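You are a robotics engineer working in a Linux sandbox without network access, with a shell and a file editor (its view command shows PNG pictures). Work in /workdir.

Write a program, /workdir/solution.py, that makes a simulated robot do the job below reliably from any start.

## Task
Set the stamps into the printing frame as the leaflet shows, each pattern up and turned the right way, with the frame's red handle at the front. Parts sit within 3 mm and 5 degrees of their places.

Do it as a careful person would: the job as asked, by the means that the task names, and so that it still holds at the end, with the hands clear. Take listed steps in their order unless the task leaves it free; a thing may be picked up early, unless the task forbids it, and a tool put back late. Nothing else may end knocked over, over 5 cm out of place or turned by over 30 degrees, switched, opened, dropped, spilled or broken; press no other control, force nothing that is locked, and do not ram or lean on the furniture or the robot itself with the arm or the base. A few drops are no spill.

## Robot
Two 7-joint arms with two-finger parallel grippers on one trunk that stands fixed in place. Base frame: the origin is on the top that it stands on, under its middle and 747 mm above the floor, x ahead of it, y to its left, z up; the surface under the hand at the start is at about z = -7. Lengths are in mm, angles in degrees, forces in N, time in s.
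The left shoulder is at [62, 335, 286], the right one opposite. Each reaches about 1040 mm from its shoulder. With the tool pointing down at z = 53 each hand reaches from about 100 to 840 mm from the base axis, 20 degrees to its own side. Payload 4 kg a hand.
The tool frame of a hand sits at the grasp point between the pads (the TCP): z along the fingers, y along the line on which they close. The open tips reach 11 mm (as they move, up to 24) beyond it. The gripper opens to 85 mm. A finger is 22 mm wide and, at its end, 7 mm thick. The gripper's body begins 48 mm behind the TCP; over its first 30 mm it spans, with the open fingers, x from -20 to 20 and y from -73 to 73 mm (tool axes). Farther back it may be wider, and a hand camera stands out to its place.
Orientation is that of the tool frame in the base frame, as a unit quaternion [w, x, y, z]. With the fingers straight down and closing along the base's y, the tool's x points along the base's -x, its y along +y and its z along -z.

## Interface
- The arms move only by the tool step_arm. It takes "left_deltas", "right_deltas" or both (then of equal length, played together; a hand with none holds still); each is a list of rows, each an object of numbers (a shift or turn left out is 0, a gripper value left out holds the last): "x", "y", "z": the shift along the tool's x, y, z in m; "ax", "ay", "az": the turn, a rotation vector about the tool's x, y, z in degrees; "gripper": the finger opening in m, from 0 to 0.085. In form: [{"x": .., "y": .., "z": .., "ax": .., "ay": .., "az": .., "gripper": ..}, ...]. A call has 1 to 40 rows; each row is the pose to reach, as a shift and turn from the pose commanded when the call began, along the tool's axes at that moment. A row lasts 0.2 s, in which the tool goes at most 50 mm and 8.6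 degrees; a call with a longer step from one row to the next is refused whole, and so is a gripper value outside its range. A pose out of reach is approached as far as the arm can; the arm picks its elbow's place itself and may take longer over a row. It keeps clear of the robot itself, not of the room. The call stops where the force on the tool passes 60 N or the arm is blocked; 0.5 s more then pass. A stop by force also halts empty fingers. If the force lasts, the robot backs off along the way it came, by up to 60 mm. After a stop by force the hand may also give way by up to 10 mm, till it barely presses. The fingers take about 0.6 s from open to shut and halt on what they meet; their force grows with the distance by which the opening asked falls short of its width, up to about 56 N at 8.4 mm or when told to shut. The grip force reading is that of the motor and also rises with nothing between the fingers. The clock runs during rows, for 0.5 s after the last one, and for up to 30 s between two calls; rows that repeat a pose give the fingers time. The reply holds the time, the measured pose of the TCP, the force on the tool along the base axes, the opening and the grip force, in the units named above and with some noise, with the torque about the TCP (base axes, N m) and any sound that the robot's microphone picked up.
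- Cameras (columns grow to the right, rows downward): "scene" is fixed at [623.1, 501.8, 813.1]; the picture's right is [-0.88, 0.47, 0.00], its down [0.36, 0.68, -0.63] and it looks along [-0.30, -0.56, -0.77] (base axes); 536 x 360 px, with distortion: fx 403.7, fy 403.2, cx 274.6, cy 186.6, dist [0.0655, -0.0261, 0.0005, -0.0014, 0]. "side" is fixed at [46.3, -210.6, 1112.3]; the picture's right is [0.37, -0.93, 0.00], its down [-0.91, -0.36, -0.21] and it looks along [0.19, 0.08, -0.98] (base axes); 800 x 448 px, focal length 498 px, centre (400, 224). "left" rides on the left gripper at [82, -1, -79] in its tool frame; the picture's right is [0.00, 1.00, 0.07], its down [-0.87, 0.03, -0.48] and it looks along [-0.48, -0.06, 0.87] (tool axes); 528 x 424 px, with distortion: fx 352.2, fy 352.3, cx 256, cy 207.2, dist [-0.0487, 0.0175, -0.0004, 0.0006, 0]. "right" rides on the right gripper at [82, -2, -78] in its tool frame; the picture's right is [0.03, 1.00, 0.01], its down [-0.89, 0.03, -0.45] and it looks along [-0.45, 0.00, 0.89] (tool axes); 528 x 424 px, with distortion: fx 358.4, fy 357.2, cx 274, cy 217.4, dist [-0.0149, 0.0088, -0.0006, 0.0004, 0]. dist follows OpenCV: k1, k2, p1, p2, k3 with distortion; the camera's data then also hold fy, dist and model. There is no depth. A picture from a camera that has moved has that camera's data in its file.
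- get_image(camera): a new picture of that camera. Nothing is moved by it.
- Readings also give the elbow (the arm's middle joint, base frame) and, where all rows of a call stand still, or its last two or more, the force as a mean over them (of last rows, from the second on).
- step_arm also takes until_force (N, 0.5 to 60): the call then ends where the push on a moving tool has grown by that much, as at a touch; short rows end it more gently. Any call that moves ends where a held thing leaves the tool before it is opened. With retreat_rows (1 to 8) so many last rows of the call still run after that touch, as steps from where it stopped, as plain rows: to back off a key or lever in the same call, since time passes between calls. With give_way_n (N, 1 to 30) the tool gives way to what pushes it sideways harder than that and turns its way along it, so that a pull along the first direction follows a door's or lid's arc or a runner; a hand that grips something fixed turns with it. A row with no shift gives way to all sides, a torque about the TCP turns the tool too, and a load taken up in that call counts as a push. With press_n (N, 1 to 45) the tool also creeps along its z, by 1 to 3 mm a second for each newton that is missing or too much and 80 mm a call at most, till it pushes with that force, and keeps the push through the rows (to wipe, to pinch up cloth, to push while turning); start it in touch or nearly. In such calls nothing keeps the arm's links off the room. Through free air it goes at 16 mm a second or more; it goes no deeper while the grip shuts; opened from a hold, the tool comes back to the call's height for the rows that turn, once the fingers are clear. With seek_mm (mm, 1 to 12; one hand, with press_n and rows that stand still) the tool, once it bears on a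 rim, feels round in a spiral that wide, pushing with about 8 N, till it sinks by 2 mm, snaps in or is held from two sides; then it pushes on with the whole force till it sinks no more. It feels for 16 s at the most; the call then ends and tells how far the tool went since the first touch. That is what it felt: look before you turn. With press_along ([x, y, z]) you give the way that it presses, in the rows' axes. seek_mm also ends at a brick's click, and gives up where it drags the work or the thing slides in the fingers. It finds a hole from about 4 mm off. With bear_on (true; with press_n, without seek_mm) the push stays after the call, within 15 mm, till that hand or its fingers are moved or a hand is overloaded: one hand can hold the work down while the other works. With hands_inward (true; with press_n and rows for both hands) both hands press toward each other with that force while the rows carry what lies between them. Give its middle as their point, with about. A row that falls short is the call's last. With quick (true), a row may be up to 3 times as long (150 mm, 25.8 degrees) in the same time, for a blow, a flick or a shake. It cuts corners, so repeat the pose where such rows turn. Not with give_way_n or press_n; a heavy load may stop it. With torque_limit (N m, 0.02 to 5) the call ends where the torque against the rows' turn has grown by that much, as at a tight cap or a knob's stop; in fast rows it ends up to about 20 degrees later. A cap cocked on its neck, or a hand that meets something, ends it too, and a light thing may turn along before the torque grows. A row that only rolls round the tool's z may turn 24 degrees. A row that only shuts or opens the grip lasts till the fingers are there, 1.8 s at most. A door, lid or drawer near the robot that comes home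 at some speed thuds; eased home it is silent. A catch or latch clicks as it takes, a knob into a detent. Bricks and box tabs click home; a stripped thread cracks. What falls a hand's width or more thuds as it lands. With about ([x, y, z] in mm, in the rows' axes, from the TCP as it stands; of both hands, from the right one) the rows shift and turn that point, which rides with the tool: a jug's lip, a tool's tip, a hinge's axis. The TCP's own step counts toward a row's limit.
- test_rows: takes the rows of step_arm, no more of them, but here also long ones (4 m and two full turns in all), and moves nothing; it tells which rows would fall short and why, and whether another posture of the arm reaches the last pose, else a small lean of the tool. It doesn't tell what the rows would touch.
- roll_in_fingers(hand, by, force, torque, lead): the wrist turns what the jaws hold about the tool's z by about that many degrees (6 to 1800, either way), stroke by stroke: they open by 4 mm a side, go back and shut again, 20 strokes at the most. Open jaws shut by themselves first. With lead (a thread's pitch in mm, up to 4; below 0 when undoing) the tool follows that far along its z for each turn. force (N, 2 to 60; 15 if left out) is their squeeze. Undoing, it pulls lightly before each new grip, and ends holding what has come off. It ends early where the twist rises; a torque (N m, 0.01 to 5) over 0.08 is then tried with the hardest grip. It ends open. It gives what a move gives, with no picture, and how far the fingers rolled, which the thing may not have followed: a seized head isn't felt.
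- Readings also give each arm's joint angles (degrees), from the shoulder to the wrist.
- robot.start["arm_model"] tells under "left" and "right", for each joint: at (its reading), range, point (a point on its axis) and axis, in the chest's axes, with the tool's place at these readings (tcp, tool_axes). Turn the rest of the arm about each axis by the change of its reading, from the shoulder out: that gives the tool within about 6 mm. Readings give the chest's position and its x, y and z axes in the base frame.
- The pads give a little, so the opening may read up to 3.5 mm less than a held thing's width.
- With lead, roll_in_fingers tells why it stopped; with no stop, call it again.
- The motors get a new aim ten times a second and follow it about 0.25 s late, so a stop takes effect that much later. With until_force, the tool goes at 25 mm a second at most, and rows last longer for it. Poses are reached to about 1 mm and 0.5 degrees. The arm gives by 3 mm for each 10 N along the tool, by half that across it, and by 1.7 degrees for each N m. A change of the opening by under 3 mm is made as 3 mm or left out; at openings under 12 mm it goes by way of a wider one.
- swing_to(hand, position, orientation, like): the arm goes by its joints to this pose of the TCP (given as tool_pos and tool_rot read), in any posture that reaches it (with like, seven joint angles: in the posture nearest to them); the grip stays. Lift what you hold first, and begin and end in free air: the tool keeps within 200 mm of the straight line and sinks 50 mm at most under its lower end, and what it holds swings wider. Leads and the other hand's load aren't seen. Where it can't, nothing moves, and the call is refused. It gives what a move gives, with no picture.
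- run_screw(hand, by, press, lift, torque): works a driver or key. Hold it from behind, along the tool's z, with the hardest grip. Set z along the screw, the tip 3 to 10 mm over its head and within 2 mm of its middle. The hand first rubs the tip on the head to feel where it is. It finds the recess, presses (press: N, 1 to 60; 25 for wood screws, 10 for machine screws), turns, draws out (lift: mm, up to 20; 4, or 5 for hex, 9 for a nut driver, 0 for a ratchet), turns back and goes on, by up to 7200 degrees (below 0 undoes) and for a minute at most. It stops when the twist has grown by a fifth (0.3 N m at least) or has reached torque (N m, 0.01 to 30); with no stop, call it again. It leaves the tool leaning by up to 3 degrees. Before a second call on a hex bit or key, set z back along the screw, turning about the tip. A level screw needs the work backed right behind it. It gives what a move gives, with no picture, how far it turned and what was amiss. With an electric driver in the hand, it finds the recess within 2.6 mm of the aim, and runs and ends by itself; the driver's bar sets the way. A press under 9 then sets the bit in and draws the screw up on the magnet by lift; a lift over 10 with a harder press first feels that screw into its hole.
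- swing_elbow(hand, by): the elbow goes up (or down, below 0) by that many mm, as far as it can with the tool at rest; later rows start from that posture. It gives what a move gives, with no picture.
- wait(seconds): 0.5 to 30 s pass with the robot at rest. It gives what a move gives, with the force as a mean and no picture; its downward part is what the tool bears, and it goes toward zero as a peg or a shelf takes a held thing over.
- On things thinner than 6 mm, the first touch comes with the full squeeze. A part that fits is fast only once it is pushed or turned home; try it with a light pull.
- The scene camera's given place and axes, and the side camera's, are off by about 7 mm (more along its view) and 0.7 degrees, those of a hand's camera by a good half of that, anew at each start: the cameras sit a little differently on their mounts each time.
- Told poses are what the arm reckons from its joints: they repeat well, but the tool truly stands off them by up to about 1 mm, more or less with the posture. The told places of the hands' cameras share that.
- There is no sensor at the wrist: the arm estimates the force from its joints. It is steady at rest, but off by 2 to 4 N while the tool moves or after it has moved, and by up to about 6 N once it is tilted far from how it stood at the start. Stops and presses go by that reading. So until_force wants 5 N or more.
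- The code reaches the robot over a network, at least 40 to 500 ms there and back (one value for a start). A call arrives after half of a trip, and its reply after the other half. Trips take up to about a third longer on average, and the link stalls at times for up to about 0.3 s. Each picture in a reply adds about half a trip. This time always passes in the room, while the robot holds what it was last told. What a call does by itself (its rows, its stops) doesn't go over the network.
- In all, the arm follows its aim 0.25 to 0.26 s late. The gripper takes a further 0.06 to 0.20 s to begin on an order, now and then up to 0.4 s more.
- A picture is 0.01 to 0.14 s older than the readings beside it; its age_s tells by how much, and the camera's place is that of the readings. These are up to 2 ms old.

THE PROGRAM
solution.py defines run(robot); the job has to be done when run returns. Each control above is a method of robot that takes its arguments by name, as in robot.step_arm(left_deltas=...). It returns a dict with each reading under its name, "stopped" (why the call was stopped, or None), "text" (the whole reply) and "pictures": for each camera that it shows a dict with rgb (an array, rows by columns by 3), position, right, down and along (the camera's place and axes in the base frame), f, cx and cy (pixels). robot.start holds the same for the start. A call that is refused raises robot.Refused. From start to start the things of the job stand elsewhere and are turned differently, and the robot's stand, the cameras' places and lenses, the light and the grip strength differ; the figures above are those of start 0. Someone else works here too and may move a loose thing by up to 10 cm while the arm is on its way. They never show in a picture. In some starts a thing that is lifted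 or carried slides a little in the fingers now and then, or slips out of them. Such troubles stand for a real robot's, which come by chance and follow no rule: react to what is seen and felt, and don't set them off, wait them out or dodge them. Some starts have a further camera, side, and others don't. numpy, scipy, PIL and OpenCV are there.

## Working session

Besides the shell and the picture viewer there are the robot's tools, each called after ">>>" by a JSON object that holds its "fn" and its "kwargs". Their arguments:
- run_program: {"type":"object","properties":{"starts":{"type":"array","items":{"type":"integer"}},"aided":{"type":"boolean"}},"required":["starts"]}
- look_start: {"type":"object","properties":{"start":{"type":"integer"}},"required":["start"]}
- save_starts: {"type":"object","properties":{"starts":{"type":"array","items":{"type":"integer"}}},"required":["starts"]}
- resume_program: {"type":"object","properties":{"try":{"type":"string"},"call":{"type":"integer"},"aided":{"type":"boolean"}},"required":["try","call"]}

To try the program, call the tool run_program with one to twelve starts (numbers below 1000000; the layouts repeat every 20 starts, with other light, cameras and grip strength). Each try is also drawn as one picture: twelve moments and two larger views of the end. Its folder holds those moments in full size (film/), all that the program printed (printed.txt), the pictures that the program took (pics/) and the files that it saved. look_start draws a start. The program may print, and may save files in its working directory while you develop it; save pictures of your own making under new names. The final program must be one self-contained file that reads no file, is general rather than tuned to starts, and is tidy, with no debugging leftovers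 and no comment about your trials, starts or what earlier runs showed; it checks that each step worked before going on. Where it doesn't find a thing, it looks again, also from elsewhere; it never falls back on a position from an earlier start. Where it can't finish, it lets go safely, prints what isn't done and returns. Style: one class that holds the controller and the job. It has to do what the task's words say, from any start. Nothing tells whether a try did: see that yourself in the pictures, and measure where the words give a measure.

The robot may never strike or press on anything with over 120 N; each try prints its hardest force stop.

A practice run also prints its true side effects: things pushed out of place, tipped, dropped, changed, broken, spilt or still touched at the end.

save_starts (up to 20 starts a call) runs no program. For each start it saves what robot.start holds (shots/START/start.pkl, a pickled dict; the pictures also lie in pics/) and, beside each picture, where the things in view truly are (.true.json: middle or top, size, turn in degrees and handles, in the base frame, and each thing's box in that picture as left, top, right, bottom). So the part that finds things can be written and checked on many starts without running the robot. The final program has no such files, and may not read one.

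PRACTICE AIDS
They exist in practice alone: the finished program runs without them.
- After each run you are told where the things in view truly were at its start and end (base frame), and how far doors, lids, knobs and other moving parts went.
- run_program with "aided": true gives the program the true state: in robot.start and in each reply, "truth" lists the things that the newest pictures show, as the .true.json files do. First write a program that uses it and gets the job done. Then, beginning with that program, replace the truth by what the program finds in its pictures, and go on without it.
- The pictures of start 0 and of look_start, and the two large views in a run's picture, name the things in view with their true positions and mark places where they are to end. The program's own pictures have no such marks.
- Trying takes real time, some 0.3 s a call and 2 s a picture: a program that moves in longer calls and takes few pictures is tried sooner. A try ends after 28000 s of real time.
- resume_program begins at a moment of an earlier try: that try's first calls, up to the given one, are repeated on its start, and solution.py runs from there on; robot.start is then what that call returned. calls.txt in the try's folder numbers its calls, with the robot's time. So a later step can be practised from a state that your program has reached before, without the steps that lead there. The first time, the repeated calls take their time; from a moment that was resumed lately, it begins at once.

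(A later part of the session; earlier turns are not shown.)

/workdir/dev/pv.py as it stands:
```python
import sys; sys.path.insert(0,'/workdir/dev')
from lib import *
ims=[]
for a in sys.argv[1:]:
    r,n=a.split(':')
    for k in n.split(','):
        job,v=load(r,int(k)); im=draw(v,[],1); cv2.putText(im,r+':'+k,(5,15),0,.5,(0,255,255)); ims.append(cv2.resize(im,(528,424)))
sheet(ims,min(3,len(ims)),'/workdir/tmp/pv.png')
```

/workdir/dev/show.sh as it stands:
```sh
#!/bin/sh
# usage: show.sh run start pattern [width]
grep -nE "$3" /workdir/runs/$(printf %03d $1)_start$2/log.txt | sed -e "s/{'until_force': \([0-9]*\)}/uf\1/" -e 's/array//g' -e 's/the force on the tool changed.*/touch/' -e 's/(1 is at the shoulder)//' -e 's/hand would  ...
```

>>> {"fn": "run_program", "kwargs": {"starts": [1,4,5,6,8,9,10,11]}}

```text
start 1: the program ran to its end; ended at 644 s after 422 calls; force stops 0; side effects: none; picture: runs/013_start1/film.png
truly, at the start (base frame, mm): printing frame middle [320.0, -42.0, 12.0], turned -96.0 degrees; chevron stamp middle [162.0, -277.0, 13.0], turned -176.0 degrees; chevron stamp middle [374.0, 127.0, 13.0], turned -125.0 degrees; diamond stamp middle [328.0, 301.0, 13.0], turned 65.0 degrees; chevron stamp middle [293.0, 226.0, 13.0], turned -178.0 degrees; chevron stamp middle [328.0, -323.0, 13.0], turned -113.0 degrees; cross stamp middle [295.0, 133.0, 13.0], turned -88.0 degrees; bar stamp middle [227.0, 304.0, 13.0], turned -176.0 degrees; dot stamp middle [326.0, -220.0, 13.0], turned -142.0 degrees; bar stamp middle [352.0, 230.0, 13.0], turned -16.0 degrees; cross stamp middle [292.0, -376.0, 13.0], turned -29.0 degrees; bar stamp middle [178.0, 186.0, 13.0], turned -100.0 degrees; chevron stamp middle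 [224.0, -302.0, 13.0], turned -117.0 degrees; diamond stamp middle [101.0, 112.0, 13.0], turned 69.0 degrees; chevron stamp middle [240.0, -202.0, 13.0], turned 3.0 degrees; bar stamp middle [76.0, -97.0, 13.0], turned 173.0 degrees
truly, at the end (base frame, mm): printing frame middle [317.0, -41.0, 12.0], turned -95.0 degrees; chevron stamp middle [262.0, -80.0, 30.0], turned -5.0 degrees; chevron stamp middle [390.0, 38.0, 30.0], turned -95.0 degrees; diamond stamp middle [383.0, -47.0, 30.0], turned 85.0 degrees; chevron stamp middle [375.0, -132.0, 30.0], turned 85.0 degrees; chevron stamp middle [269.0, 5.0, 30.0], turned -5.0 degrees; cross stamp middle [317.0, -127.0, 30.0], turned 175.0 degrees; bar stamp middle [273.0, 48.0, 30.0], turned 175.0 degrees; dot stamp middle [324.0, -41.0, 30.0], turned 175.0 degrees; bar stamp middle [321.0, -84.0, 30.0], turned -95.0 degrees; cross stamp middle [331.0, 44.0, 30.0], turned -95.0 degrees; bar stamp middle [259.0, -122.0, 30.0], turned -5.0 degrees; chevron stamp middle [386.0, -4.0, 30.0], turned -95.0 degrees; diamond stamp middle [265.0, -37.0, 30.0], turned 175.0 degrees; chevron stamp middle [379.0, -89.0, 30.0], turned 85.0 degrees; bar stamp middle [327.0, 0.0, 30.0], turned -95.0 degrees
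All stamps and both strips are set in the frame.
seated 17 real 608 pics 75 MEASURE:1 WAYIN:18 NOROUTE:2 DROPPED:1 INSERTFAIL:1 SEARCH:2 NOFRAME:5 SLID:1 UNREACH:1 PICKFAIL:5

start 4: the program ran to its end; ended at 593 s after 369 calls; force stops 0; side effects: none; picture: runs/013_start4/film.png
truly, at the start (base frame, mm): printing frame middle [279.0, -39.0, 6.0], turned -100.0 degrees; chevron stamp middle [175.0, -291.0, 7.0], turned -176.0 degrees; chevron stamp middle [96.0, 131.0, 7.0], turned 123.0 degrees; diamond stamp middle [302.0, -274.0, 7.0], turned 65.0 degrees; chevron stamp middle [260.0, -337.0, 7.0], turned -81.0 degrees; chevron stamp middle [322.0, -220.0, 7.0], turned -98.0 degrees; cross stamp middle [185.0, 246.0, 7.0], turned -87.0 degrees; bar stamp middle [67.0, -235.0, 7.0], turned -133.0 degrees; dot stamp middle [152.0, -185.0, 7.0], turned 66.0 degrees; bar stamp middle [372.0, 310.0, 7.0], turned -26.0 degrees; cross stamp middle [235.0, 130.0, 7.0], turned -20.0 degrees; bar stamp middle [308.0, 119.0, 7.0], turned -64.0 degrees; chevron stamp middle [375.0, 129.0, 7.0], turned 94.0 degrees; diamond stamp middle [223.0, 312.0, 7.0], turned 94.0 degrees; chevron stamp middle [223.0, -189.0, 7.0], turned -15.0 degrees; bar stamp middle [365.0, 235.0, 7.0], turned 164.0 degrees
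truly, at the end (base frame, mm): printing frame middle [280.0, -39.0, 6.0], turned -99.0 degrees; chevron stamp middle [329.0, -130.0, 24.0], turned 81.0 degrees; chevron stamp middle [237.0, 9.0, 24.0], turned -9.0 degrees; diamond stamp middle [341.0, -50.0, 24.0], turned -9.0 degrees; chevron stamp middle [224.0, -71.0, 24.0], turned -9.0 degrees; chevron stamp middle [355.0, 31.0, 24.0], turned -99.0 degrees; cross stamp middle [299.0, 40.0, 24.0], turned -99.0 degrees; bar stamp middle [218.0, -112.0, 24.0], turned 171.0 degrees; dot stamp middle [287.0, -40.0, 24.0], turned 171.0 degrees; bar stamp middle [245.0, 50.0, 24.0], turned -9.0 degrees; cross stamp middle [273.0, -120.0, 24.0], turned 171.0 degrees; bar stamp middle [279.0, -80.0, 24.0], turned -100.0 degrees; chevron stamp middle [335.0, -90.0, 24.0], turned 81.0 degrees; diamond stamp middle [231.0, -31.0, 24.0], turned 171.0 degrees; chevron stamp middle [348.0, -10.0, 24.0], turned -99.0 degrees; bar stamp middle [293.0, -1.0, 24.0], turned 81.0 degrees
All stamps and both strips are set in the frame.
seated 17 real 572 pics 68 MEASURE:1 WAYIN:17 NOROUTE:1 ASIDE:1 NOFRAME:4

start 5: the program ran to its end; ended at 744 s after 439 calls; force stops 0; side effects: none; picture: runs/013_start5/film.png
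truly, at the start (base frame, mm): printing frame middle [316.0, -24.0, 4.0], turned -67.0 degrees; chevron stamp middle [418.0, -250.0, 5.0], turned -180.0 degrees; chevron stamp middle [156.0, -275.0, 5.0], turned 132.0 degrees; diamond stamp middle [177.0, 187.0, 5.0], turned 92.0 degrees; chevron stamp middle [357.0, 157.0, 5.0], turned -166.0 degrees; chevron stamp middle [192.0, 293.0, 5.0], turned -54.0 degrees; cross stamp middle [237.0, -237.0, 5.0], turned -177.0 degrees; bar stamp middle [106.0, 82.0, 5.0], turned 95.0 degrees; dot stamp middle [411.0, -153.0, 5.0], turned 32.0 degrees; bar stamp middle [281.0, 132.0, 5.0], turned 23.0 degrees; cross stamp middle [319.0, -388.0, 5.0], turned 31.0 degrees; bar stamp middle [21.0, 156.0, 5.0], turned -73.0 degrees; chevron stamp middle [307.0, 241.0, 5.0], turned -88.0 degrees; diamond stamp middle [341.0, -287.0, 5.0], turned 90.0 degrees; chevron stamp middle [110.0, 201.0, 5.0], turned 30.0 degrees; bar stamp middle [354.0, -196.0, 5.0], turned -158.0 degrees
truly, at the end (base frame, mm): printing frame middle [314.0, -25.0, 4.0], turned -67.0 degrees; chevron stamp middle [355.0, 36.0, 21.0], turned -67.0 degrees; chevron stamp middle [252.0, -8.0, 21.0], turned 23.0 degrees; diamond stamp middle [269.0, -45.0, 21.0], turned 23.0 degrees; chevron stamp middle [387.0, -38.0, 21.0], turned 113.0 degrees; chevron stamp middle [403.0, -76.0, 21.0], turned 113.0 degrees; cross stamp middle [289.0, 51.0, 21.0], turned 113.0 degrees; bar stamp middle [237.0, 29.0, 21.0], turned -157.0 degrees; dot stamp middle [320.0, -24.0, 21.0], turned 113.0 degrees; bar stamp middle [336.0, -60.0, 21.0], turned 113.0 degrees; cross stamp middle [352.0, -97.0, 21.0], turned 113.0 degrees; bar stamp middle [300.0, -119.0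, 21.0], turned -157.0 degrees; chevron stamp middle [340.0, 73.0, 21.0], turned -67.0 degrees; diamond stamp middle [371.0, -1.0, 21.0], turned 23.0 degrees; chevron stamp middle [285.0, -82.0, 21.0], turned 23.0 degrees; bar stamp middle [304.0, 14.0, 21.0], turned 113.0 degrees
All stamps and both strips are set in the frame.
seated 17 real 684 pics 77 UNREACH:6 NOROUTE:2 MEASURE:1 WAYIN:17 DROPPED:3 SEARCH:3 INSERTFAIL:2 NOFRAME:6 STRAY:1 ASIDE:1 SLID:3 PICKFAIL:2

start 6: the program ran to its end; ended at 527 s after 358 calls; force stops 0; side effects: none; picture: runs/013_start6/film.png
truly, at the start (base frame, mm): printing frame middle [326.0, 20.0, 5.0], turned -84.0 degrees; chevron stamp middle [115.0, -171.0, 6.0], turned -48.0 degrees; chevron stamp middle [237.0, 178.0, 6.0], turned -177.0 degrees; diamond stamp middle [91.0, -57.0, 6.0], turned 85.0 degrees; chevron stamp middle [269.0, 270.0, 6.0], turned -174.0 degrees; chevron stamp middle [294.0, 379.0, 6.0], turned 122.0 degrees; cross stamp middle [349.0, -135.0, 6.0], turned -85.0 degrees; bar stamp middle [296.0, 213.0, 6.0], turned 169.0 degrees; dot stamp middle [237.0, -339.0, 6.0], turned -4.0 degrees; bar stamp middle [428.0, -260.0, 6.0], turned 7.0 degrees; cross stamp middle [395.0, 186.0, 6.0], turned 6.0 degrees; bar stamp middle [139.0, 248.0, 6.0], turned -73.0 degrees; chevron stamp middle [361.0, 278.0, 6.0], turned -65.0 degrees; diamond stamp middle [170.0, -239.0, 6.0], turned 82.0 degrees; chevron stamp middle [176.0, 179.0, 6.0], turned 6.0 degrees; bar stamp middle [423.0, -162.0, 6.0], turned -164.0 degrees
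truly, at the end (base frame, mm): printing frame middle [326.0, 20.0, 5.0], turned -83.0 degrees; chevron stamp middle [269.0, 56.0, 23.0], turned 7.0 degrees; chevron stamp middle [395.0, -13.0, 23.0], turned 97.0 degrees; diamond stamp middle [390.0, 28.0, 23.0], turned 7.0 degrees; chevron stamp middle [385.0, 71.0, 23.0], turned -83.0 degrees; chevron stamp middle [280.0, -28.0, 23.0], turned 7.0 degrees; cross stamp middle [343.0, -62.0, 23.0], turned -83.0 degrees; bar stamp middle [338.0, -20.0, 23.0], turned 97.0 degrees; dot stamp middle [333.0, 21.0, 23.0], turned -83.0 degrees; bar stamp middle [264.0, 98.0, 23.0], turned 7.0 degrees; cross stamp middle [322.0, 106.0, 23.0], turned 97.0 degrees; bar stamp middle [285.0, -69.0, 23.0], turned -173.0 degrees; chevron stamp middle [380.0, 112.0, 23.0], turned -83.0 degrees; diamond stamp middle [275.0, 14.0, 23.0], turned -173.0 degrees; chevron stamp middle [400.0, -55.0, 23.0], turned 97.0 degrees; bar stamp middle [327.0, 64.0, 23.0], turned -83.0 degrees
All stamps and both strips are set in the frame.
seated 17 real 539 pics 67 MEASURE:1 WAYIN:17 SLID:3 UNREACH:2 NOROUTE:2 NOFRAME:4

start 8: the program ran to its end; ended at 617 s after 375 calls; force stops 0; side effects: none; picture: runs/013_start8/film.png
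truly, at the start (base frame, mm): printing frame middle [316.0, -140.0, 12.0], turned -89.0 degrees; chevron stamp middle [133.0, -203.0, 12.0], turned 155.0 degrees; chevron stamp middle [178.0, 11.0, 12.0], turned 157.0 degrees; diamond stamp middle [155.0, -371.0, 12.0], turned 162.0 degrees; chevron stamp middle [212.0, 115.0, 12.0], turned 174.0 degrees; chevron stamp middle [261.0, 159.0, 12.0], turned -93.0 degrees; cross stamp middle [117.0, 155.0, 12.0], turned -125.0 degrees; bar stamp middle [352.0, -327.0, 12.0], turned -170.0 degrees; dot stamp middle [360.0, 58.0, 12.0], turned -6.0 degrees; bar stamp middle [298.0, -372.0, 12.0], turned -12.0 degrees; cross stamp middle [237.0, 34.0, 12.0], turned 9.0 degrees; bar stamp middle [356.0, 154.0, 12.0], turned 144.0 degrees; chevron stamp middle [137.0, 92.0, 12.0], turned -95.0 degrees; diamond stamp middle [223.0, -309.0, 12.0], turned -88.0 degrees; chevron stamp middle [377.0, -387.0, 12.0], turned 0.0 degrees; bar stamp middle [222.0, -381.0, 12.0], turned 172.0 degrees
truly, at the end (base frame, mm): printing frame middle [316.0, -140.0, 12.0], turned -90.0 degrees; chevron stamp middle [376.0, -61.0, 28.0], turned -89.0 degrees; chevron stamp middle [377.0, -179.0, 28.0], turned 91.0 degrees; diamond stamp middle [155.0, -371.0, 12.0], turned 162.0 degrees; chevron stamp middle [377.0, -218.0, 28.0], turned 90.0 degrees; chevron stamp middle [376.0, -100.0, 28.0], turned -90.0 degrees; cross stamp middle [322.0, -60.0, 28.0], turned -90.0 degrees; bar stamp middle [322.0, -100.0, 28.0], turned -90.0 degrees; dot stamp middle [322.0, -140.0, 28.0], turned 0.0 degrees; bar stamp middle [267.0, -61.0, 28.0], turned -180.0 degrees; cross stamp middle [323.0, -219.0, 28.0], turned -90.0 degrees; bar stamp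 middle [323.0, -179.0, 28.0], turned 90.0 degrees; chevron stamp middle [268.0, -101.0, 28.0], turned 0.0 degrees; diamond stamp middle [376.0, -140.0, 28.0], turned -180.0 degrees; chevron stamp middle [268.0, -179.0, 28.0], turned 0.0 degrees; bar stamp middle [269.0, -220.0, 28.0], turned -180.0 degrees
Stopped: the next piece can't be found or can't be reached.
Not set: front row, stamp 3; back strip; front strip.
seated 14 real 587 pics 70 MEASURE:1 WAYIN:14 SLID:1 DROPPED:1 SEARCH:4 UNREACH:16 NOROUTE:10 PICKFAIL:1 NOFRAME:6

start 9: the program ran to its end; ended at 552 s after 385 calls; force stops 0; side effects: none; picture: runs/013_start9/film.png
truly, at the start (base frame, mm): printing frame middle [332.0, 11.0, 6.0], turned -74.0 degrees; chevron stamp middle [176.0, 145.0, 7.0], turned -156.0 degrees; chevron stamp middle [306.0, 261.0, 7.0], turned -149.0 degrees; diamond stamp middle [268.0, 170.0, 7.0], turned -162.0 degrees; chevron stamp middle [67.0, 211.0, 7.0], turned -84.0 degrees; chevron stamp middle [189.0, 307.0, 7.0], turned -37.0 degrees; cross stamp middle [245.0, 239.0, 7.0], turned -112.0 degrees; bar stamp middle [54.0, 121.0, 7.0], turned 168.0 degrees; dot stamp middle [237.0, -275.0, 7.0], turned -4.0 degrees; bar stamp middle [419.0, -228.0, 7.0], turned -6.0 degrees; cross stamp middle [137.0, -126.0, 7.0], turned 10.0 degrees; bar stamp middle [329.0, 176.0, 7.0], turned -59.0 degrees; chevron stamp middle [233.0, -200.0, 7.0], turned -55.0 degrees; diamond stamp middle [173.0, -247.0, 7.0], turned -19.0 degrees; chevron stamp middle [321.0, -199.0, 7.0], turned 176.0 degrees; bar stamp middle [398.0, -140.0, 7.0], turned -148.0 degrees
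truly, at the end (base frame, mm): printing frame middle [332.0, 10.0, 6.0], turned -74.0 degrees; chevron stamp middle [371.0, 111.0, 24.0], turned -74.0 degrees; chevron stamp middle [383.0, 70.0, 24.0], turned -74.0 degrees; diamond stamp middle [395.0, 28.0, 24.0], turned -74.0 degrees; chevron stamp middle [293.0, -46.0, 24.0], turned 16.0 degrees; chevron stamp middle [418.0, -54.0, 24.0], turned 106.0 degrees; cross stamp middle [362.0, -71.0, 24.0], turned -74.0 degrees; bar stamp middle [305.0, -86.0, 24.0], turned -164.0 degrees; dot stamp middle [338.0, 11.0, 24.0], turned -74.0 degrees; bar stamp middle [258.0, 78.0, 24.0], turned 16.0 degrees; cross stamp middle [315.0, 94.0, 24.0], turned -74.0 degrees; bar stamp middle [350.0, -29.0, 24.0], turned -74.0 degrees; chevron stamp middle [270.0, 37.0, 24.0], turned 16.0 degrees; diamond stamp middle [281.0, -4.0, 24.0], turned 16.0 degrees; chevron stamp middle [407.0, -13.0, 24.0], turned 106.0 degrees; bar stamp middle [327.0, 53.0, 24.0], turned -74.0 degrees
All stamps and both strips are set in the frame.
seated 17 real 550 pics 68 NOFRAME:5 MEASURE:1 WAYIN:18 NOROUTE:5 DROPPED:1 INSERTFAIL:1 SEARCH:1 UNREACH:4

start 10: the program ran to its end; ended at 657 s after 379 calls; force stops 0; side effects: none; picture: runs/013_start10/film.png
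truly, at the start (base frame, mm): printing frame middle [341.0, 9.0, 6.0], turned -89.0 degrees; chevron stamp middle [361.0, 158.0, 7.0], turned -83.0 degrees; chevron stamp middle [273.0, 250.0, 7.0], turned -159.0 degrees; diamond stamp middle [367.0, 243.0, 7.0], turned 97.0 degrees; chevron stamp middle [220.0, -181.0, 7.0], turned -164.0 degrees; chevron stamp middle [369.0, 323.0, 7.0], turned -161.0 degrees; cross stamp middle [227.0, -357.0, 7.0], turned -110.0 degrees; bar stamp middle [139.0, 257.0, 7.0], turned 142.0 degrees; dot stamp middle [300.0, -169.0, 7.0], turned -11.0 degrees; bar stamp middle [125.0, 65.0, 7.0], turned -26.0 degrees; cross stamp middle [149.0, -253.0, 7.0], turned 65.0 degrees; bar stamp middle [151.0, 125.0, 7.0], turned -79.0 degrees; chevron stamp middle [386.0, -261.0, 7.0], turned 100.0 degrees; diamond stamp middle [113.0, -158.0, 7.0], turned 80.0 degrees; chevron stamp middle [201.0, -281.0, 7.0], turned 33.0 degrees; bar stamp middle [254.0, 184.0, 7.0], turned 54.0 degrees
truly, at the end (base frame, mm): printing frame middle [341.0, 9.0, 6.0], turned -88.0 degrees; chevron stamp middle [401.0, 51.0, 23.0], turned -88.0 degrees; chevron stamp middle [399.0, 90.0, 23.0], turned -88.0 degrees; diamond stamp middle [402.0, 11.0, 23.0], turned -178.0 degrees; chevron stamp middle [294.0, -32.0, 23.0], turned 2.0 degrees; chevron stamp middle [405.0, -69.0, 23.0], turned 92.0 degrees; cross stamp middle [350.0, -70.0, 23.0], turned 1.0 degrees; bar stamp middle [296.0, -72.0, 23.0], turned -178.0 degrees; dot stamp middle [348.0, 10.0, 23.0], turned 2.0 degrees; bar stamp middle [349.0, -30.0, 23.0], turned 92.0 degrees; cross stamp middle [345.0, 89.0, 23.0], turned -178.0 degrees; bar stamp middle [290.0, 88.0, 23.0],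 turned 1.0 degrees; chevron stamp middle [404.0, -28.0, 23.0], turned 92.0 degrees; diamond stamp middle [292.0, 7.0, 23.0], turned -178.0 degrees; chevron stamp middle [292.0, 47.0, 23.0], turned 2.0 degrees; bar stamp middle [346.0, 49.0, 23.0], turned -88.0 degrees
All stamps and both strips are set in the frame.
seated 17 real 626 pics 68 MEASURE:1 WAYIN:17 UNREACH:4 NOROUTE:4 ASIDE:1 NOFRAME:4

start 11: the program ran to its end; ended at 615 s after 370 calls; force stops 0; side effects: none; picture: runs/013_start11/film.png
truly, at the start (base frame, mm): printing frame middle [360.0, 62.0, 11.0], turned -77.0 degrees; chevron stamp middle [398.0, -187.0, 12.0], turned -159.0 degrees; chevron stamp middle [332.0, 375.0, 12.0], turned 172.0 degrees; diamond stamp middle [164.0, 347.0, 12.0], turned 80.0 degrees; chevron stamp middle [184.0, 258.0, 12.0], turned -95.0 degrees; chevron stamp middle [341.0, 292.0, 12.0], turned -47.0 degrees; cross stamp middle [132.0, 220.0, 12.0], turned 103.0 degrees; bar stamp middle [160.0, -166.0, 12.0], turned -159.0 degrees; dot stamp middle [329.0, -266.0, 12.0], turned -13.0 degrees; bar stamp middle [283.0, 205.0, 12.0], turned -1.0 degrees; cross stamp middle [156.0, 79.0, 12.0], turned -1.0 degrees; bar stamp middle [341.0, 215.0, 12.0], turned -118.0 degrees; chevron stamp middle [182.0, -91.0, 12.0], turned -92.0 degrees; diamond stamp middle [246.0, -204.0, 12.0], turned -85.0 degrees; chevron stamp middle [262.0, -131.0, 12.0], turned 16.0 degrees; bar stamp middle [389.0, -128.0, 12.0], turned -61.0 degrees
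truly, at the end (base frame, mm): printing frame middle [363.0, 63.0, 11.0], turned -79.0 degrees; chevron stamp middle [415.0, 114.0, 28.0], turned -79.0 degrees; chevron stamp middle [430.0, 35.0, 28.0], turned 100.0 degrees; diamond stamp middle [314.0, 53.0, 28.0], turned -169.0 degrees; chevron stamp middle [307.0, 94.0, 28.0], turned 11.0 degrees; chevron stamp middle [407.0, 154.0, 28.0], turned -79.0 degrees; cross stamp middle [354.0, 143.0, 28.0], turned -169.0 degrees; bar stamp middle [329.0, -26.0, 28.0], turned -170.0 degrees; dot stamp middle [369.0, 64.0, 28.0], turned 11.0 degrees; bar stamp middle [299.0, 133.0, 28.0], turned 11.0 degrees; cross stamp middle [384.0, -15.0, 28.0], turned -80.0 degrees; bar stamp middle [361.0, 103.0, 28.0], turned 101.0 degrees; chevron stamp middle [321.0, 14.0, 28.0], turned 11.0 degrees; diamond stamp middle [423.0, 75.0, 28.0], turned -170.0 degrees; chevron stamp middle [438.0, -4.0, 28.0], turned 101.0 degrees; bar stamp middle [376.0, 24.0, 28.0], turned -79.0 degrees
All stamps and both strips are set in the frame.
seated 17 real 593 pics 67 MEASURE:1 WAYIN:18 UNREACH:1 NOFRAME:4
```

```bash
cd /workdir; for s in 1 4 5 6 8 9 10 11; do echo "== $s $(grep -h felt runs/013_start$s/log.txt) $(grep -h MEASURE runs/013_start$s/log.txt | cut -d']' -f2 | cut -c1-16)"; dev/show.sh 13 $s 'left the tool|DROP|PICKFAIL|STRAY' 110; done; n=$(grep -n "plan diamond (15" runs/013_start8/log.txt | head -1| cut -d: -f1); dev/show.sh 13 8 'plan diamond|UNREACH|plan None' 230 | tail -24 | head -16
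```

```text
== 1 felt 1.86  -0.68 1.0657 (3
143: play #119 t=199 l 12 (357.5 118.1 88.9 | -18.5 t0) e [0.0 4.2 -0.2 0.4 0.2 1.8] F [0.6, 1.0, -0.6] gap 26
145:DROPPED diamond (357.5 122.3 88.7 | -16.7 t0)
444:PICKFAIL bar
453:PICKFAIL bar
462:PICKFAIL bar
472:PICKFAIL bar
484:PICKFAIL bar
== 4 felt 1.35  -5.08 1.0166 (2
== 5 felt -0.53  -7.56 1.0132 (3
103: play #91 t=170 l 3 (356.9 156.9 82.3 | -165.5 t0) e [0.2 -0.1 -0.7 0.2 -0.3 -0.2] F [0.1, -0.2, -2.8] gap
105:DROPPED chevron (357.1 156.8 81.6 | -165.8 t0)
143:DROPPED diamond (374.1 0.9 82.2 | -67.4 t0)
169:STRAY diamond (377.6 -5.3 20.8 | 29.1 t12) up 0.98 q 0.86 l 0.99 0.5s
220:PICKFAIL chevron
228:PICKFAIL chevron
526: play #397 t=677 l 11 (302.3 121.2 83.6 | 9.2 t0) e [49.7 126.0 -0.5 0.5 -0.0 51.7] F [-1.2, 0.5, 0.2] gap
528:DROPPED strip (352.0 247.2 83.1 | 60.9 t0)
== 6 felt 0.99  -7.61 1.0554 (3
== 8 felt -0.01  -0.07 0.9849 (3
294: play #229 t=383 r 3 (137.7 92.0 89.9 | -5.1 t0) e [0.4 -0.0 0.2 0.2 0.2 -0.1] F [0.2, -0.4, -1.8] gap 24.
296:DROPPED chevron (138.1 92.0 90.1 | -5.2 t0)
408:PICKFAIL diamond
== 9 felt 0.17  -6.78 1.0704 (3
335: play #264 t=387 l 18 (280.6 -4.2 82.9 | -74.1 t0) e [-72.7 -162.4 0.4 -0.3 0.0 -83.0] F [-0.6, -1.1, 0.3]
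337:DROPPED diamond (207.9 -166.6 83.3 | -157.2 t0)
== 10 felt 1.84  -5.45 0.9926 (3
== 11 felt 1.85  -0.51 1.0040 (3
440: UNREACH right 8 (401.2 -506.6 207.9 | 80.0 t28) right (row 6: joint 1, 7 at its end ; short by 8.0 mm and 1.0 degrees; another posture of the arm reaches the las
441: UNREACH right 11 (401.2 -506.6 207.9 | 80.0 t28) right (row 10: joint 1, 7 at its end ; short by 19.0 mm and 0.0 degrees; another posture of the arm reaches the la
442: UNREACH right 13 (401.2 -506.6 207.9 | 80.0 t28) right (row 12: joint 1, 7 at its end ; short by 34.0 mm and 0.0 degrees; another posture of the arm reaches the la
444: UNREACH right 7 (368.7 -496.6 207.9 | 60.0 t28) right (row 7: joint 1 at its end ; short by 36.0 mm and 6.0 degrees; another posture of the arm reaches the last pose)
445: UNREACH right 9 (368.7 -496.6 207.9 | 60.0 t28) right (row 8: joint 1, 7 at its end ; short by 18.0 mm and 5.0 degrees; another posture of the arm reaches the last 
446: UNREACH right 11 (368.7 -496.6 207.9 | 60.0 t28) right (row 10: joint 1 at its end ; short by 6.0 mm and 0.0 degrees; another posture of the arm reaches the last p
447: UNREACH right 15 (368.7 -496.6 207.9 | 60.0 t28) right (row 14: joint 1 at its end ; short by 11.0 mm and 0.0 degrees; another posture of the arm reaches the last 
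456: plan diamond (154.6 -371.2 -0.2 | 72.0 t0) right pocket None cost 82 spare 10 (-11.8 0.0 33.3 | 0.0 t45) 0.6s
457: UNREACH right 8 (150.9 -382.4 33.1 | 72.0 t45) right (row 5: the arm would meet the robot's body; short by 19.0 mm and 5.0 degrees; no clear posture reaches the last pose from her
459: plan None 0.8s
491: plan diamond (155.1 -371.4 -0.2 | 72.0 t0) right pocket None cost 82 spare 10 (-11.8 0.0 33.3 | 0.0 t45) 0.7s
492: UNREACH right 8 (151.5 -382.6 33.2 | 72.0 t45) right (row 5: the arm would meet the robot's body; short by 19.0 mm and 6.0 degrees; no clear posture reaches the last pose from her
494: plan diamond (155.1 -371.4 -0.2 | 72.0 t0) right pocket None cost 118 spare 6 (17.8 -0.0 33.3 | 180.0 t45) 0.8s
495: UNREACH right 28 (160.6 -354.5 33.2 | -108.0 t45) right (row 27: the arm would meet the robot's body; short by 26.0 mm and 0.0 degrees; no clear posture reaches the last pose from here)
497: plan diamond (155.1 -371.4 -0.2 | 72.0 t0) left pocket None cost 122 spare 6 (17.8 -0.0 33.3 | 180.0 t45) 0.7s
500: UNREACH left 31 (160.6 -354.5 33.2 | -108.0 t45) left (row 28: the arm would meet the robot's body; short by 33.0 mm and 6.0 degrees; no clear posture reaches the last pose from
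```

```bash
cd /workdir && grep -n -B5 PICKFAIL runs/013_start1/log.txt | sed -e 's/stopped in row.*changed.*/touch/' -e 's/  */ /g' | cut -c1-170 | head -40;  grep -n -B5 PICKFAIL runs/013_start5/log.txt | sed -e 's/stopped in row.*changed.*/touch/' -e 's/  */ /g'| cut -c1-170
```

```text
439- look 60 left #323
440- plan bar (248.3 117.8 -1.0 | 79.2 t0) left pocket 14 cost -0 spare 10 (0.0 0.0 32.7 | -90.0 t0) 0.0s
441- play #324 t=497 l 2 (248.3 117.8 52.1 | -10.8 t0) e [-0.2 1.1 0.2 0.1 -0.0 -0.2] F [1.0, 0.4, 0.2] gap 47.9 j7 -20.9 
442- play #325 t=499 l 5 (248.3 117.8 31.7 | -10.8 t0) e [0.2 0.0 8.4 -0.1 0.0 -0.2] F [1.1, 0.7, 2.1] gap 47.9 j7 -19.9 {'until_force': 12} touch
443- play #326 t=500 l 3 (248.3 117.8 89.0 | -10.8 t0) e [-0.1 0.2 0.0 -0.2 -0.2 0.2] F [-0.2, 1.1, 0.0] gap 47.9 j7 -24.7 
444:PICKFAIL bar
--
448- look 61 left #330
449- plan bar (247.9 117.8 -0.8 | 79.2 t0) left pocket 14 cost 9 spare 10 (0.0 0.0 32.7 | 90.0 t0) 0.0s
450- play #331 t=508 l 2 (247.9 117.8 52.3 | 169.2 t0) e [-0.7 0.6 -0.9 -0.1 0.4 0.2] F [1.9, -0.5, 0.4] gap 47.9 j7 103.1 
451- play #332 t=510 l 4 (247.9 117.8 31.9 | 169.2 t0) e [-0.0 1.1 8.0 -0.1 -0.3 0.2] F [0.2, 0.7, 1.7] gap 47.9 j7 99.8 {'until_force': 12} touch
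452- play #333 t=511 l 3 (247.9 117.8 89.0 | 169.2 t0) e [-0.3 -0.6 0.7 0.5 0.1 0.2] F [2.6, 1.1, 0.1] gap 47.9 j7 109.6 
453:PICKFAIL bar
--
457- look 62 left #337
458- plan bar (248.1 117.8 -1.2 | 79.2 t0) left pocket 14 cost 24 spare 10 (-0.0 -3.5 34.2 | -90.0 t12) 0.0s
459- play #338 t=519 l 2 (251.6 117.1 53.5 | -10.8 t12) e [-0.3 1.3 -0.8 0.0 0.3 -0.0] F [1.0, 0.9, -0.8] gap 47.9 j7 -15.5 
460- play #339 t=521 l 4 (251.6 117.1 33.1 | -10.8 t12) e [0.6 -0.7 8.0 -0.1 0.2 -0.0] F [-0.1, 1.9, 1.6] gap 47.9 j7 -14.8 {'until_force': 12} touch
461- play #340 t=522 l 3 (251.6 117.1 90.6 | -10.8 t12) e [-0.7 0.5 0.3 0.0 0.1 -0.0] F [0.5, 0.0, -1.4] gap 47.9 j7 -18.2 
462:PICKFAIL bar
--
467- plan bar (248.1 117.5 -0.8 | 79.2 t0) left pocket 14 cost 24 spare 10 (-0.0 -3.5 34.2 | 90.0 t12) 0.0s
468- play #345 t=530 l 2 (251.6 116.8 53.8 | 169.2 t12) e [-1.2 1.0 0.4 -0.1 0.2 -0.1] F [1.1, 0.5, 0.4] gap 47.9 j7 119.0 
469- play #346 t=531 l 1 (251.6 116.8 53.8 | 169.2 t12) e [0.7 -0.6 0.5 0.3 0.1 0.3] F [0.9, -0.6, 0.3] gap 47.9 j7 118.4 
470- play #347 t=532 l 5 (251.6 116.8 33.4 | 169.2 t12) e [0.1 0.4 7.4 -0.2 0.0 -0.2] F [0.3, 0.1, 2.0] gap 47.9 j7 117.7 {'until_force': 12} touch
471- play #348 t=534 l 3 (251.6 116.8 90.6 | 169.2 t12) e [-0.2 -0.8 -0.1 0.2 -0.3 -0.1] F [1.2, 0.6, -0.6] gap 47.9 j7 121.1 
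472:PICKFAIL bar
--
479- look 64 right #356
480- plan bar (249.3 117.0 -1.0 | 78.9 t0) right pocket 14 cost -0 spare 10 (0.0 0.0 32.7 | 90.0 t0) 0.0s
481- play #357 t=552 r 2 (249.3 117.0 52.0 | 168.9 t0) e [0.7 -0.1 0.4 0.1 -0.2 -0.0] F [0.3, 1.3, -0.7] gap 47.3 j7 73.7 
482- play #358 t=554 r 5 (249.3 117.0 31.6 | 168.9 t0) e [0.2 0.7 8.4 -0.0 -0.3 0.1] F [0.0, 0.8, -0.4] gap 47.3 j7 72.8 {'until_force': 12} touch
483- play #359 t=556 r 3 (249.3 117.0 89.0 | 168.9 t0) e [-0.5 -1.2 0.1 0.0 0.1 0.1] F [0.1, 1.1, -0.8] gap 47.3 j7 75.8 
484:PICKFAIL bar
215- look 31 left #159
216- plan chevron (359.2 167.5 -7.8 | 169.9 t0) left pocket 3 cost -1 spare 16 (0.0 0.0 32.9 | 180.0 t0) 0.1s
217- play #160 t=270 l 2 (359.2 167.5 44.1 | -10.1 t0) e [0.8 -0.7 -0.2 0.0 0.2 -0.2] F [-1.4, -2.4, 0.0] gap 53.2 j7 -4.3 
218- play #161 t=272 l 4 (359.2 167.5 25.0 | -10.1 t0) e [0.4 -0.3 3.6 0.8 -0.2 -0.2] F [0.0, -0.5, 8.8] gap 53.2 j7 -4.7 {'until_force': 12} 
219- play #162 t=273 l 3 (359.2 167.5 82.3 | -10.1 t0) e [-0.1 1.2 -3.1 -0.5 0.0 0.3] F [-0.5, -0.8, -1.1] gap 53.2 j7 -6.0 
220:PICKFAIL chevron
--
223- look 32 left #165
224- plan chevron (359.0 167.3 -7.8 | 169.9 t0) left pocket 3 cost 1 spare 16 (3.6 -0.0 34.5 | 180.0 t12) 0.1s
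225- play #166 t=277 l 2 (355.5 167.9 45.7 | -10.1 t12) e [-0.5 0.1 -0.7 -0.2 0.1 -0.2] F [-2.6, -0.4, -0.4] gap 53.2 j7 -10.1 
226- play #167 t=278 l 4 (355.5 167.9 26.7 | -10.1 t12) e [1.0 -0.4 3.2 0.6 -0.1 0.1] F [-1.8, 0.4, 8.4] gap 53.2 j7 -10.5 {'until_force': 12} 
227- play #168 t=280 l 3 (355.5 167.9 83.9 | -10.1 t12) e [-0.7 -0.2 -2.4 -0.2 -0.1 0.0] F [-0.2, -0.7, -2.2] gap 53.2 j7 -11.0 
228:PICKFAIL chevron
```

```bash
cd /workdir && dev/show.sh 13 8 '.' 330 | sed -n '392,412p'; dev/show.sh 13 5 . 170 | sed -n '136,146p;168,188p' | grep -v empty; python dev/pv.py 13.1:60,61 13.5:31,24,25 13.8:$(sed -n '395,408p' runs/013_start8/log.txt | grep look | tail -1 | awk '{print $2}')
```

```text
392:insert 14 held False
393: look 57 left #304
394: frame q 0.92 n 199 [0.5 -0.2 -0.1 -0.1 0.0 0.2]
395:seat 14 q 0.77 l 0.98 [0.4 0.0 -1.0 0.0 0.0 -0.1]
396: plan diamond (155.0 -370.6 -0.3 | 72.2 t0) left pocket None cost 94 spare 6 (17.8 -0.0 33.3 | 180.0 t45) 0.6s
397: UNREACH left 7 (160.5 -353.7 33.0 | -107.8 t45) left (row 6: the arm would meet the robot's body; short by 9.0 mm and 2.0 degrees; no clear posture reaches the last pose from here; it do
398: NOROUTE left (160.5 -353.7 90.3 | -107.8 t45) 0.7s
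399: plan diamond (155.0 -370.6 -0.3 | 72.2 t0) right pocket None cost 97 spare 10 (-11.8 0.0 33.3 | 0.0 t45) 0.6s
400: play #307 t=507 l 12 (173.0 219.6 260.2 | -10.4 t6) e [-0.9 0.0 -1.5 -0.4 -0.1 0.2] F [1.1, -2.0, -0.6] gap 44.0 j7 -24.5 
401: play #308 t=510 l 11 (85.3 618.9 415.8 | 62.0 t0) e [1.3 -0.9 1.5 0.1 -0.2 -0.0] F [0.0, -2.4, -0.2] gap 44.0 j7 -23.6 
402: play #310 t=515 r 18 (151.4 -381.8 90.3 | 72.2 t45) e [1.1 -0.2 0.0 0.0 -0.2 -0.2] F [0.2, 0.8, 0.0] gap 44.0 j7 174.9 
403: look 58 right #311
404: plan diamond (154.3 -371.3 -0.4 | 72.2 t0) right pocket None cost 65 spare 10 (-11.8 0.0 33.3 | 0.0 t45) 0.5s
405: play #312 t=517 r 2 (150.7 -382.5 51.2 | 72.2 t45) e [0.6 -0.0 14.1 0.1 -0.1 0.3] F [0.3, 0.8, 1.0] gap 44.0 j7 175.3 
406: play #313 t=519 r 7 (150.7 -382.5 32.9 | 72.2 t45) e [0.5 -0.1 19.3 0.0 -0.0 0.3] F [-0.4, 0.7, 0.6] gap 44.0 j7 176.0 uf12 
407: play #314 t=520 r 2 (150.7 -382.5 90.3 | 72.2 t45) e [0.5 -0.1 -38.0 0.0 -0.0 0.3] F [-0.5, 0.7, 0.5] gap 44.0 j7 176.0 
408:PICKFAIL diamond
409: plan None 0.6s
410:SEARCH {'diamond': 1}
411: play #316 t=523 r 10 (215.9 -175.9 267.9 | 88.2 t35) e [1.0 0.7 -1.3 -0.3 0.2 -0.4] F [0.9, -0.1, 0.0] gap 85.1 j7 142.3 
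412: elbow t=526 [ 11. -134. 655.] [ -51. -247. 683.] j7 124.8 
136: play #114 t=206 l 2 (342.5 -286.3 44.1 | 0.2 t0) e [-0.2 0.3 -0.3 -0.2 -0.0 0.1] F [0.0, 0.4, -0.9] gap 53.2 j7 -46.4 
137: play #115 t=208 l 4 (342.5 -286.3 25.0 | 0.2 t0) e [0.8 0.5 0.3 -0.1 0.1 -0.2] F [-1.8, -1.4, -0.4] gap 53.2 j7 -45.8 uf12 
138: play #116 t=210 l 2 (343.3 -285.8 25.3 | -0.0 t0) e [-0.1 -0.1 0.4 -0.1 -0.1 0.0] F [-2.0, -1.6, 0.6] gap 36.4 j7 -45.8 
139: play #117 t=211 l 3 (342.5 -286.3 82.3 | 0.2 t0) e [0.1 -0.4 -0.6 0.2 -0.1 0.3] F [0.1, -1.2, -2.9] gap 36.4 j7 -47.9 
140:pick diamond
141: elbow t=213 [135. -56. 437.] [187. -26. 470.] j7 -58.6 
142: play #120 t=217 l 12 (374.1 0.4 82.3 | -67.2 t0) e [0.0 0.5 -0.1 -0.2 0.1 -0.2] F [0.2, -0.1, -1.3] gap 26.0 j7 21.8 
143:DROPPED diamond (374.1 0.9 82.2 | -67.4 t0)
144:INSERTFAIL 2 held False
145:SEARCH {'diamond': 1}
146: play #122 t=219 l 5 (327.5 44.0 211.6 | -60.0 t28) e [0.8 -0.7 0.7 0.1 -0.2 0.3] F [0.0, -1.7, -2.7] gap 84.8 j7 40.0 
169:STRAY diamond (377.6 -5.3 20.8 | 29.1 t12) up 0.98 q 0.86 l 0.99 0.5s
170:searched {} 15
171: plan diamond (377.6 -5.3 20.8 | 29.1 t12) left pocket None cost 1 spare 16 (0.0 0.0 32.9 | -90.0 t0) 0.0s
172: play #125 t=223 l 4 (370.8 -6.1 87.9 | -61.8 t12) e [-0.7 -0.6 -1.2 0.5 0.2 -0.3] F [-0.6, -0.8, -0.9] gap 52.8 j7 3.5 
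173: look 25 left #126
174: plan diamond (373.3 -7.1 16.9 | 27.9 t1) left pocket None cost 0 spare 16 (0.0 0.0 32.9 | -90.0 t0) 0.0s
175: play #128 t=226 l 2 (373.0 -7.0 84.8 | -62.1 t1) e [-0.4 0.2 -0.0 -0.4 -0.1 -0.1] F [-2.7, -2.2, -0.3] gap 52.8 j7 16.9 
176: look 26 left #129
177: plan diamond (374.6 -8.1 17.7 | 28.2 t2) left pocket None cost -15 spare 16 (0.0 0.0 32.9 | -90.0 t0) 0.0s
178: play #130 t=228 l 1 (373.1 -6.6 69.6 | -61.8 t2) e [-0.2 0.3 0.3 0.4 0.1 0.1] F [-1.3, -0.7, -1.2] gap 52.8 j7 16.5 
179: play #131 t=229 l 4 (373.6 -7.1 50.6 | -61.8 t2) e [0.5 -0.4 -0.2 -0.3 0.1 0.1] F [-0.2, -0.7, -1.7] gap 52.8 j7 17.0 uf12 
180: play #132 t=231 l 2 (374.1 -7.5 50.4 | -61.8 t2) e [0.2 -0.1 0.3 0.0 0.0 0.0] F [-0.1, -0.8, -1.3] gap 36.4 j7 17.0 
181: play #133 t=232 l 2 (373.6 -7.1 85.6 | -61.8 t2) e [-0.6 0.2 0.6 -0.3 0.1 0.1] F [0.4, 0.7, -3.2] gap 36.4 j7 16.6 
182:pick diamond
183:ASIDE
184: play #135 t=235 l 8 (220.8 113.3 82.3 | -61.7 t0) e [-0.2 0.5 -0.6 -0.0 -0.3 -0.0] F [0.3, -0.6, -1.5] gap 36.4 j7 9.1 
185: look 27 left #136
186: SLID q 0.94 l 0.87 [0.2 3.0 -1.4 2.4 0.1 -0.0]
187: play #137 t=237 l 1 (221.3 111.8 61.9 | -61.7 t2) e [0.0 0.2 0.1 0.2 -0.1 -0.0] F [-1.3, -0.6, -1.9] gap 36.4 j7 9.6 
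188: play #138 t=240 l 8 (221.3 112.0 24.9 | -61.8 t2) e [0.3 0.0 1.5 0.2 0.0 0.0] F [1.5, -2.5, 1.0] gap 36.4 j7 9.6 uf10 stopped in row 8 (left hand): touch
```

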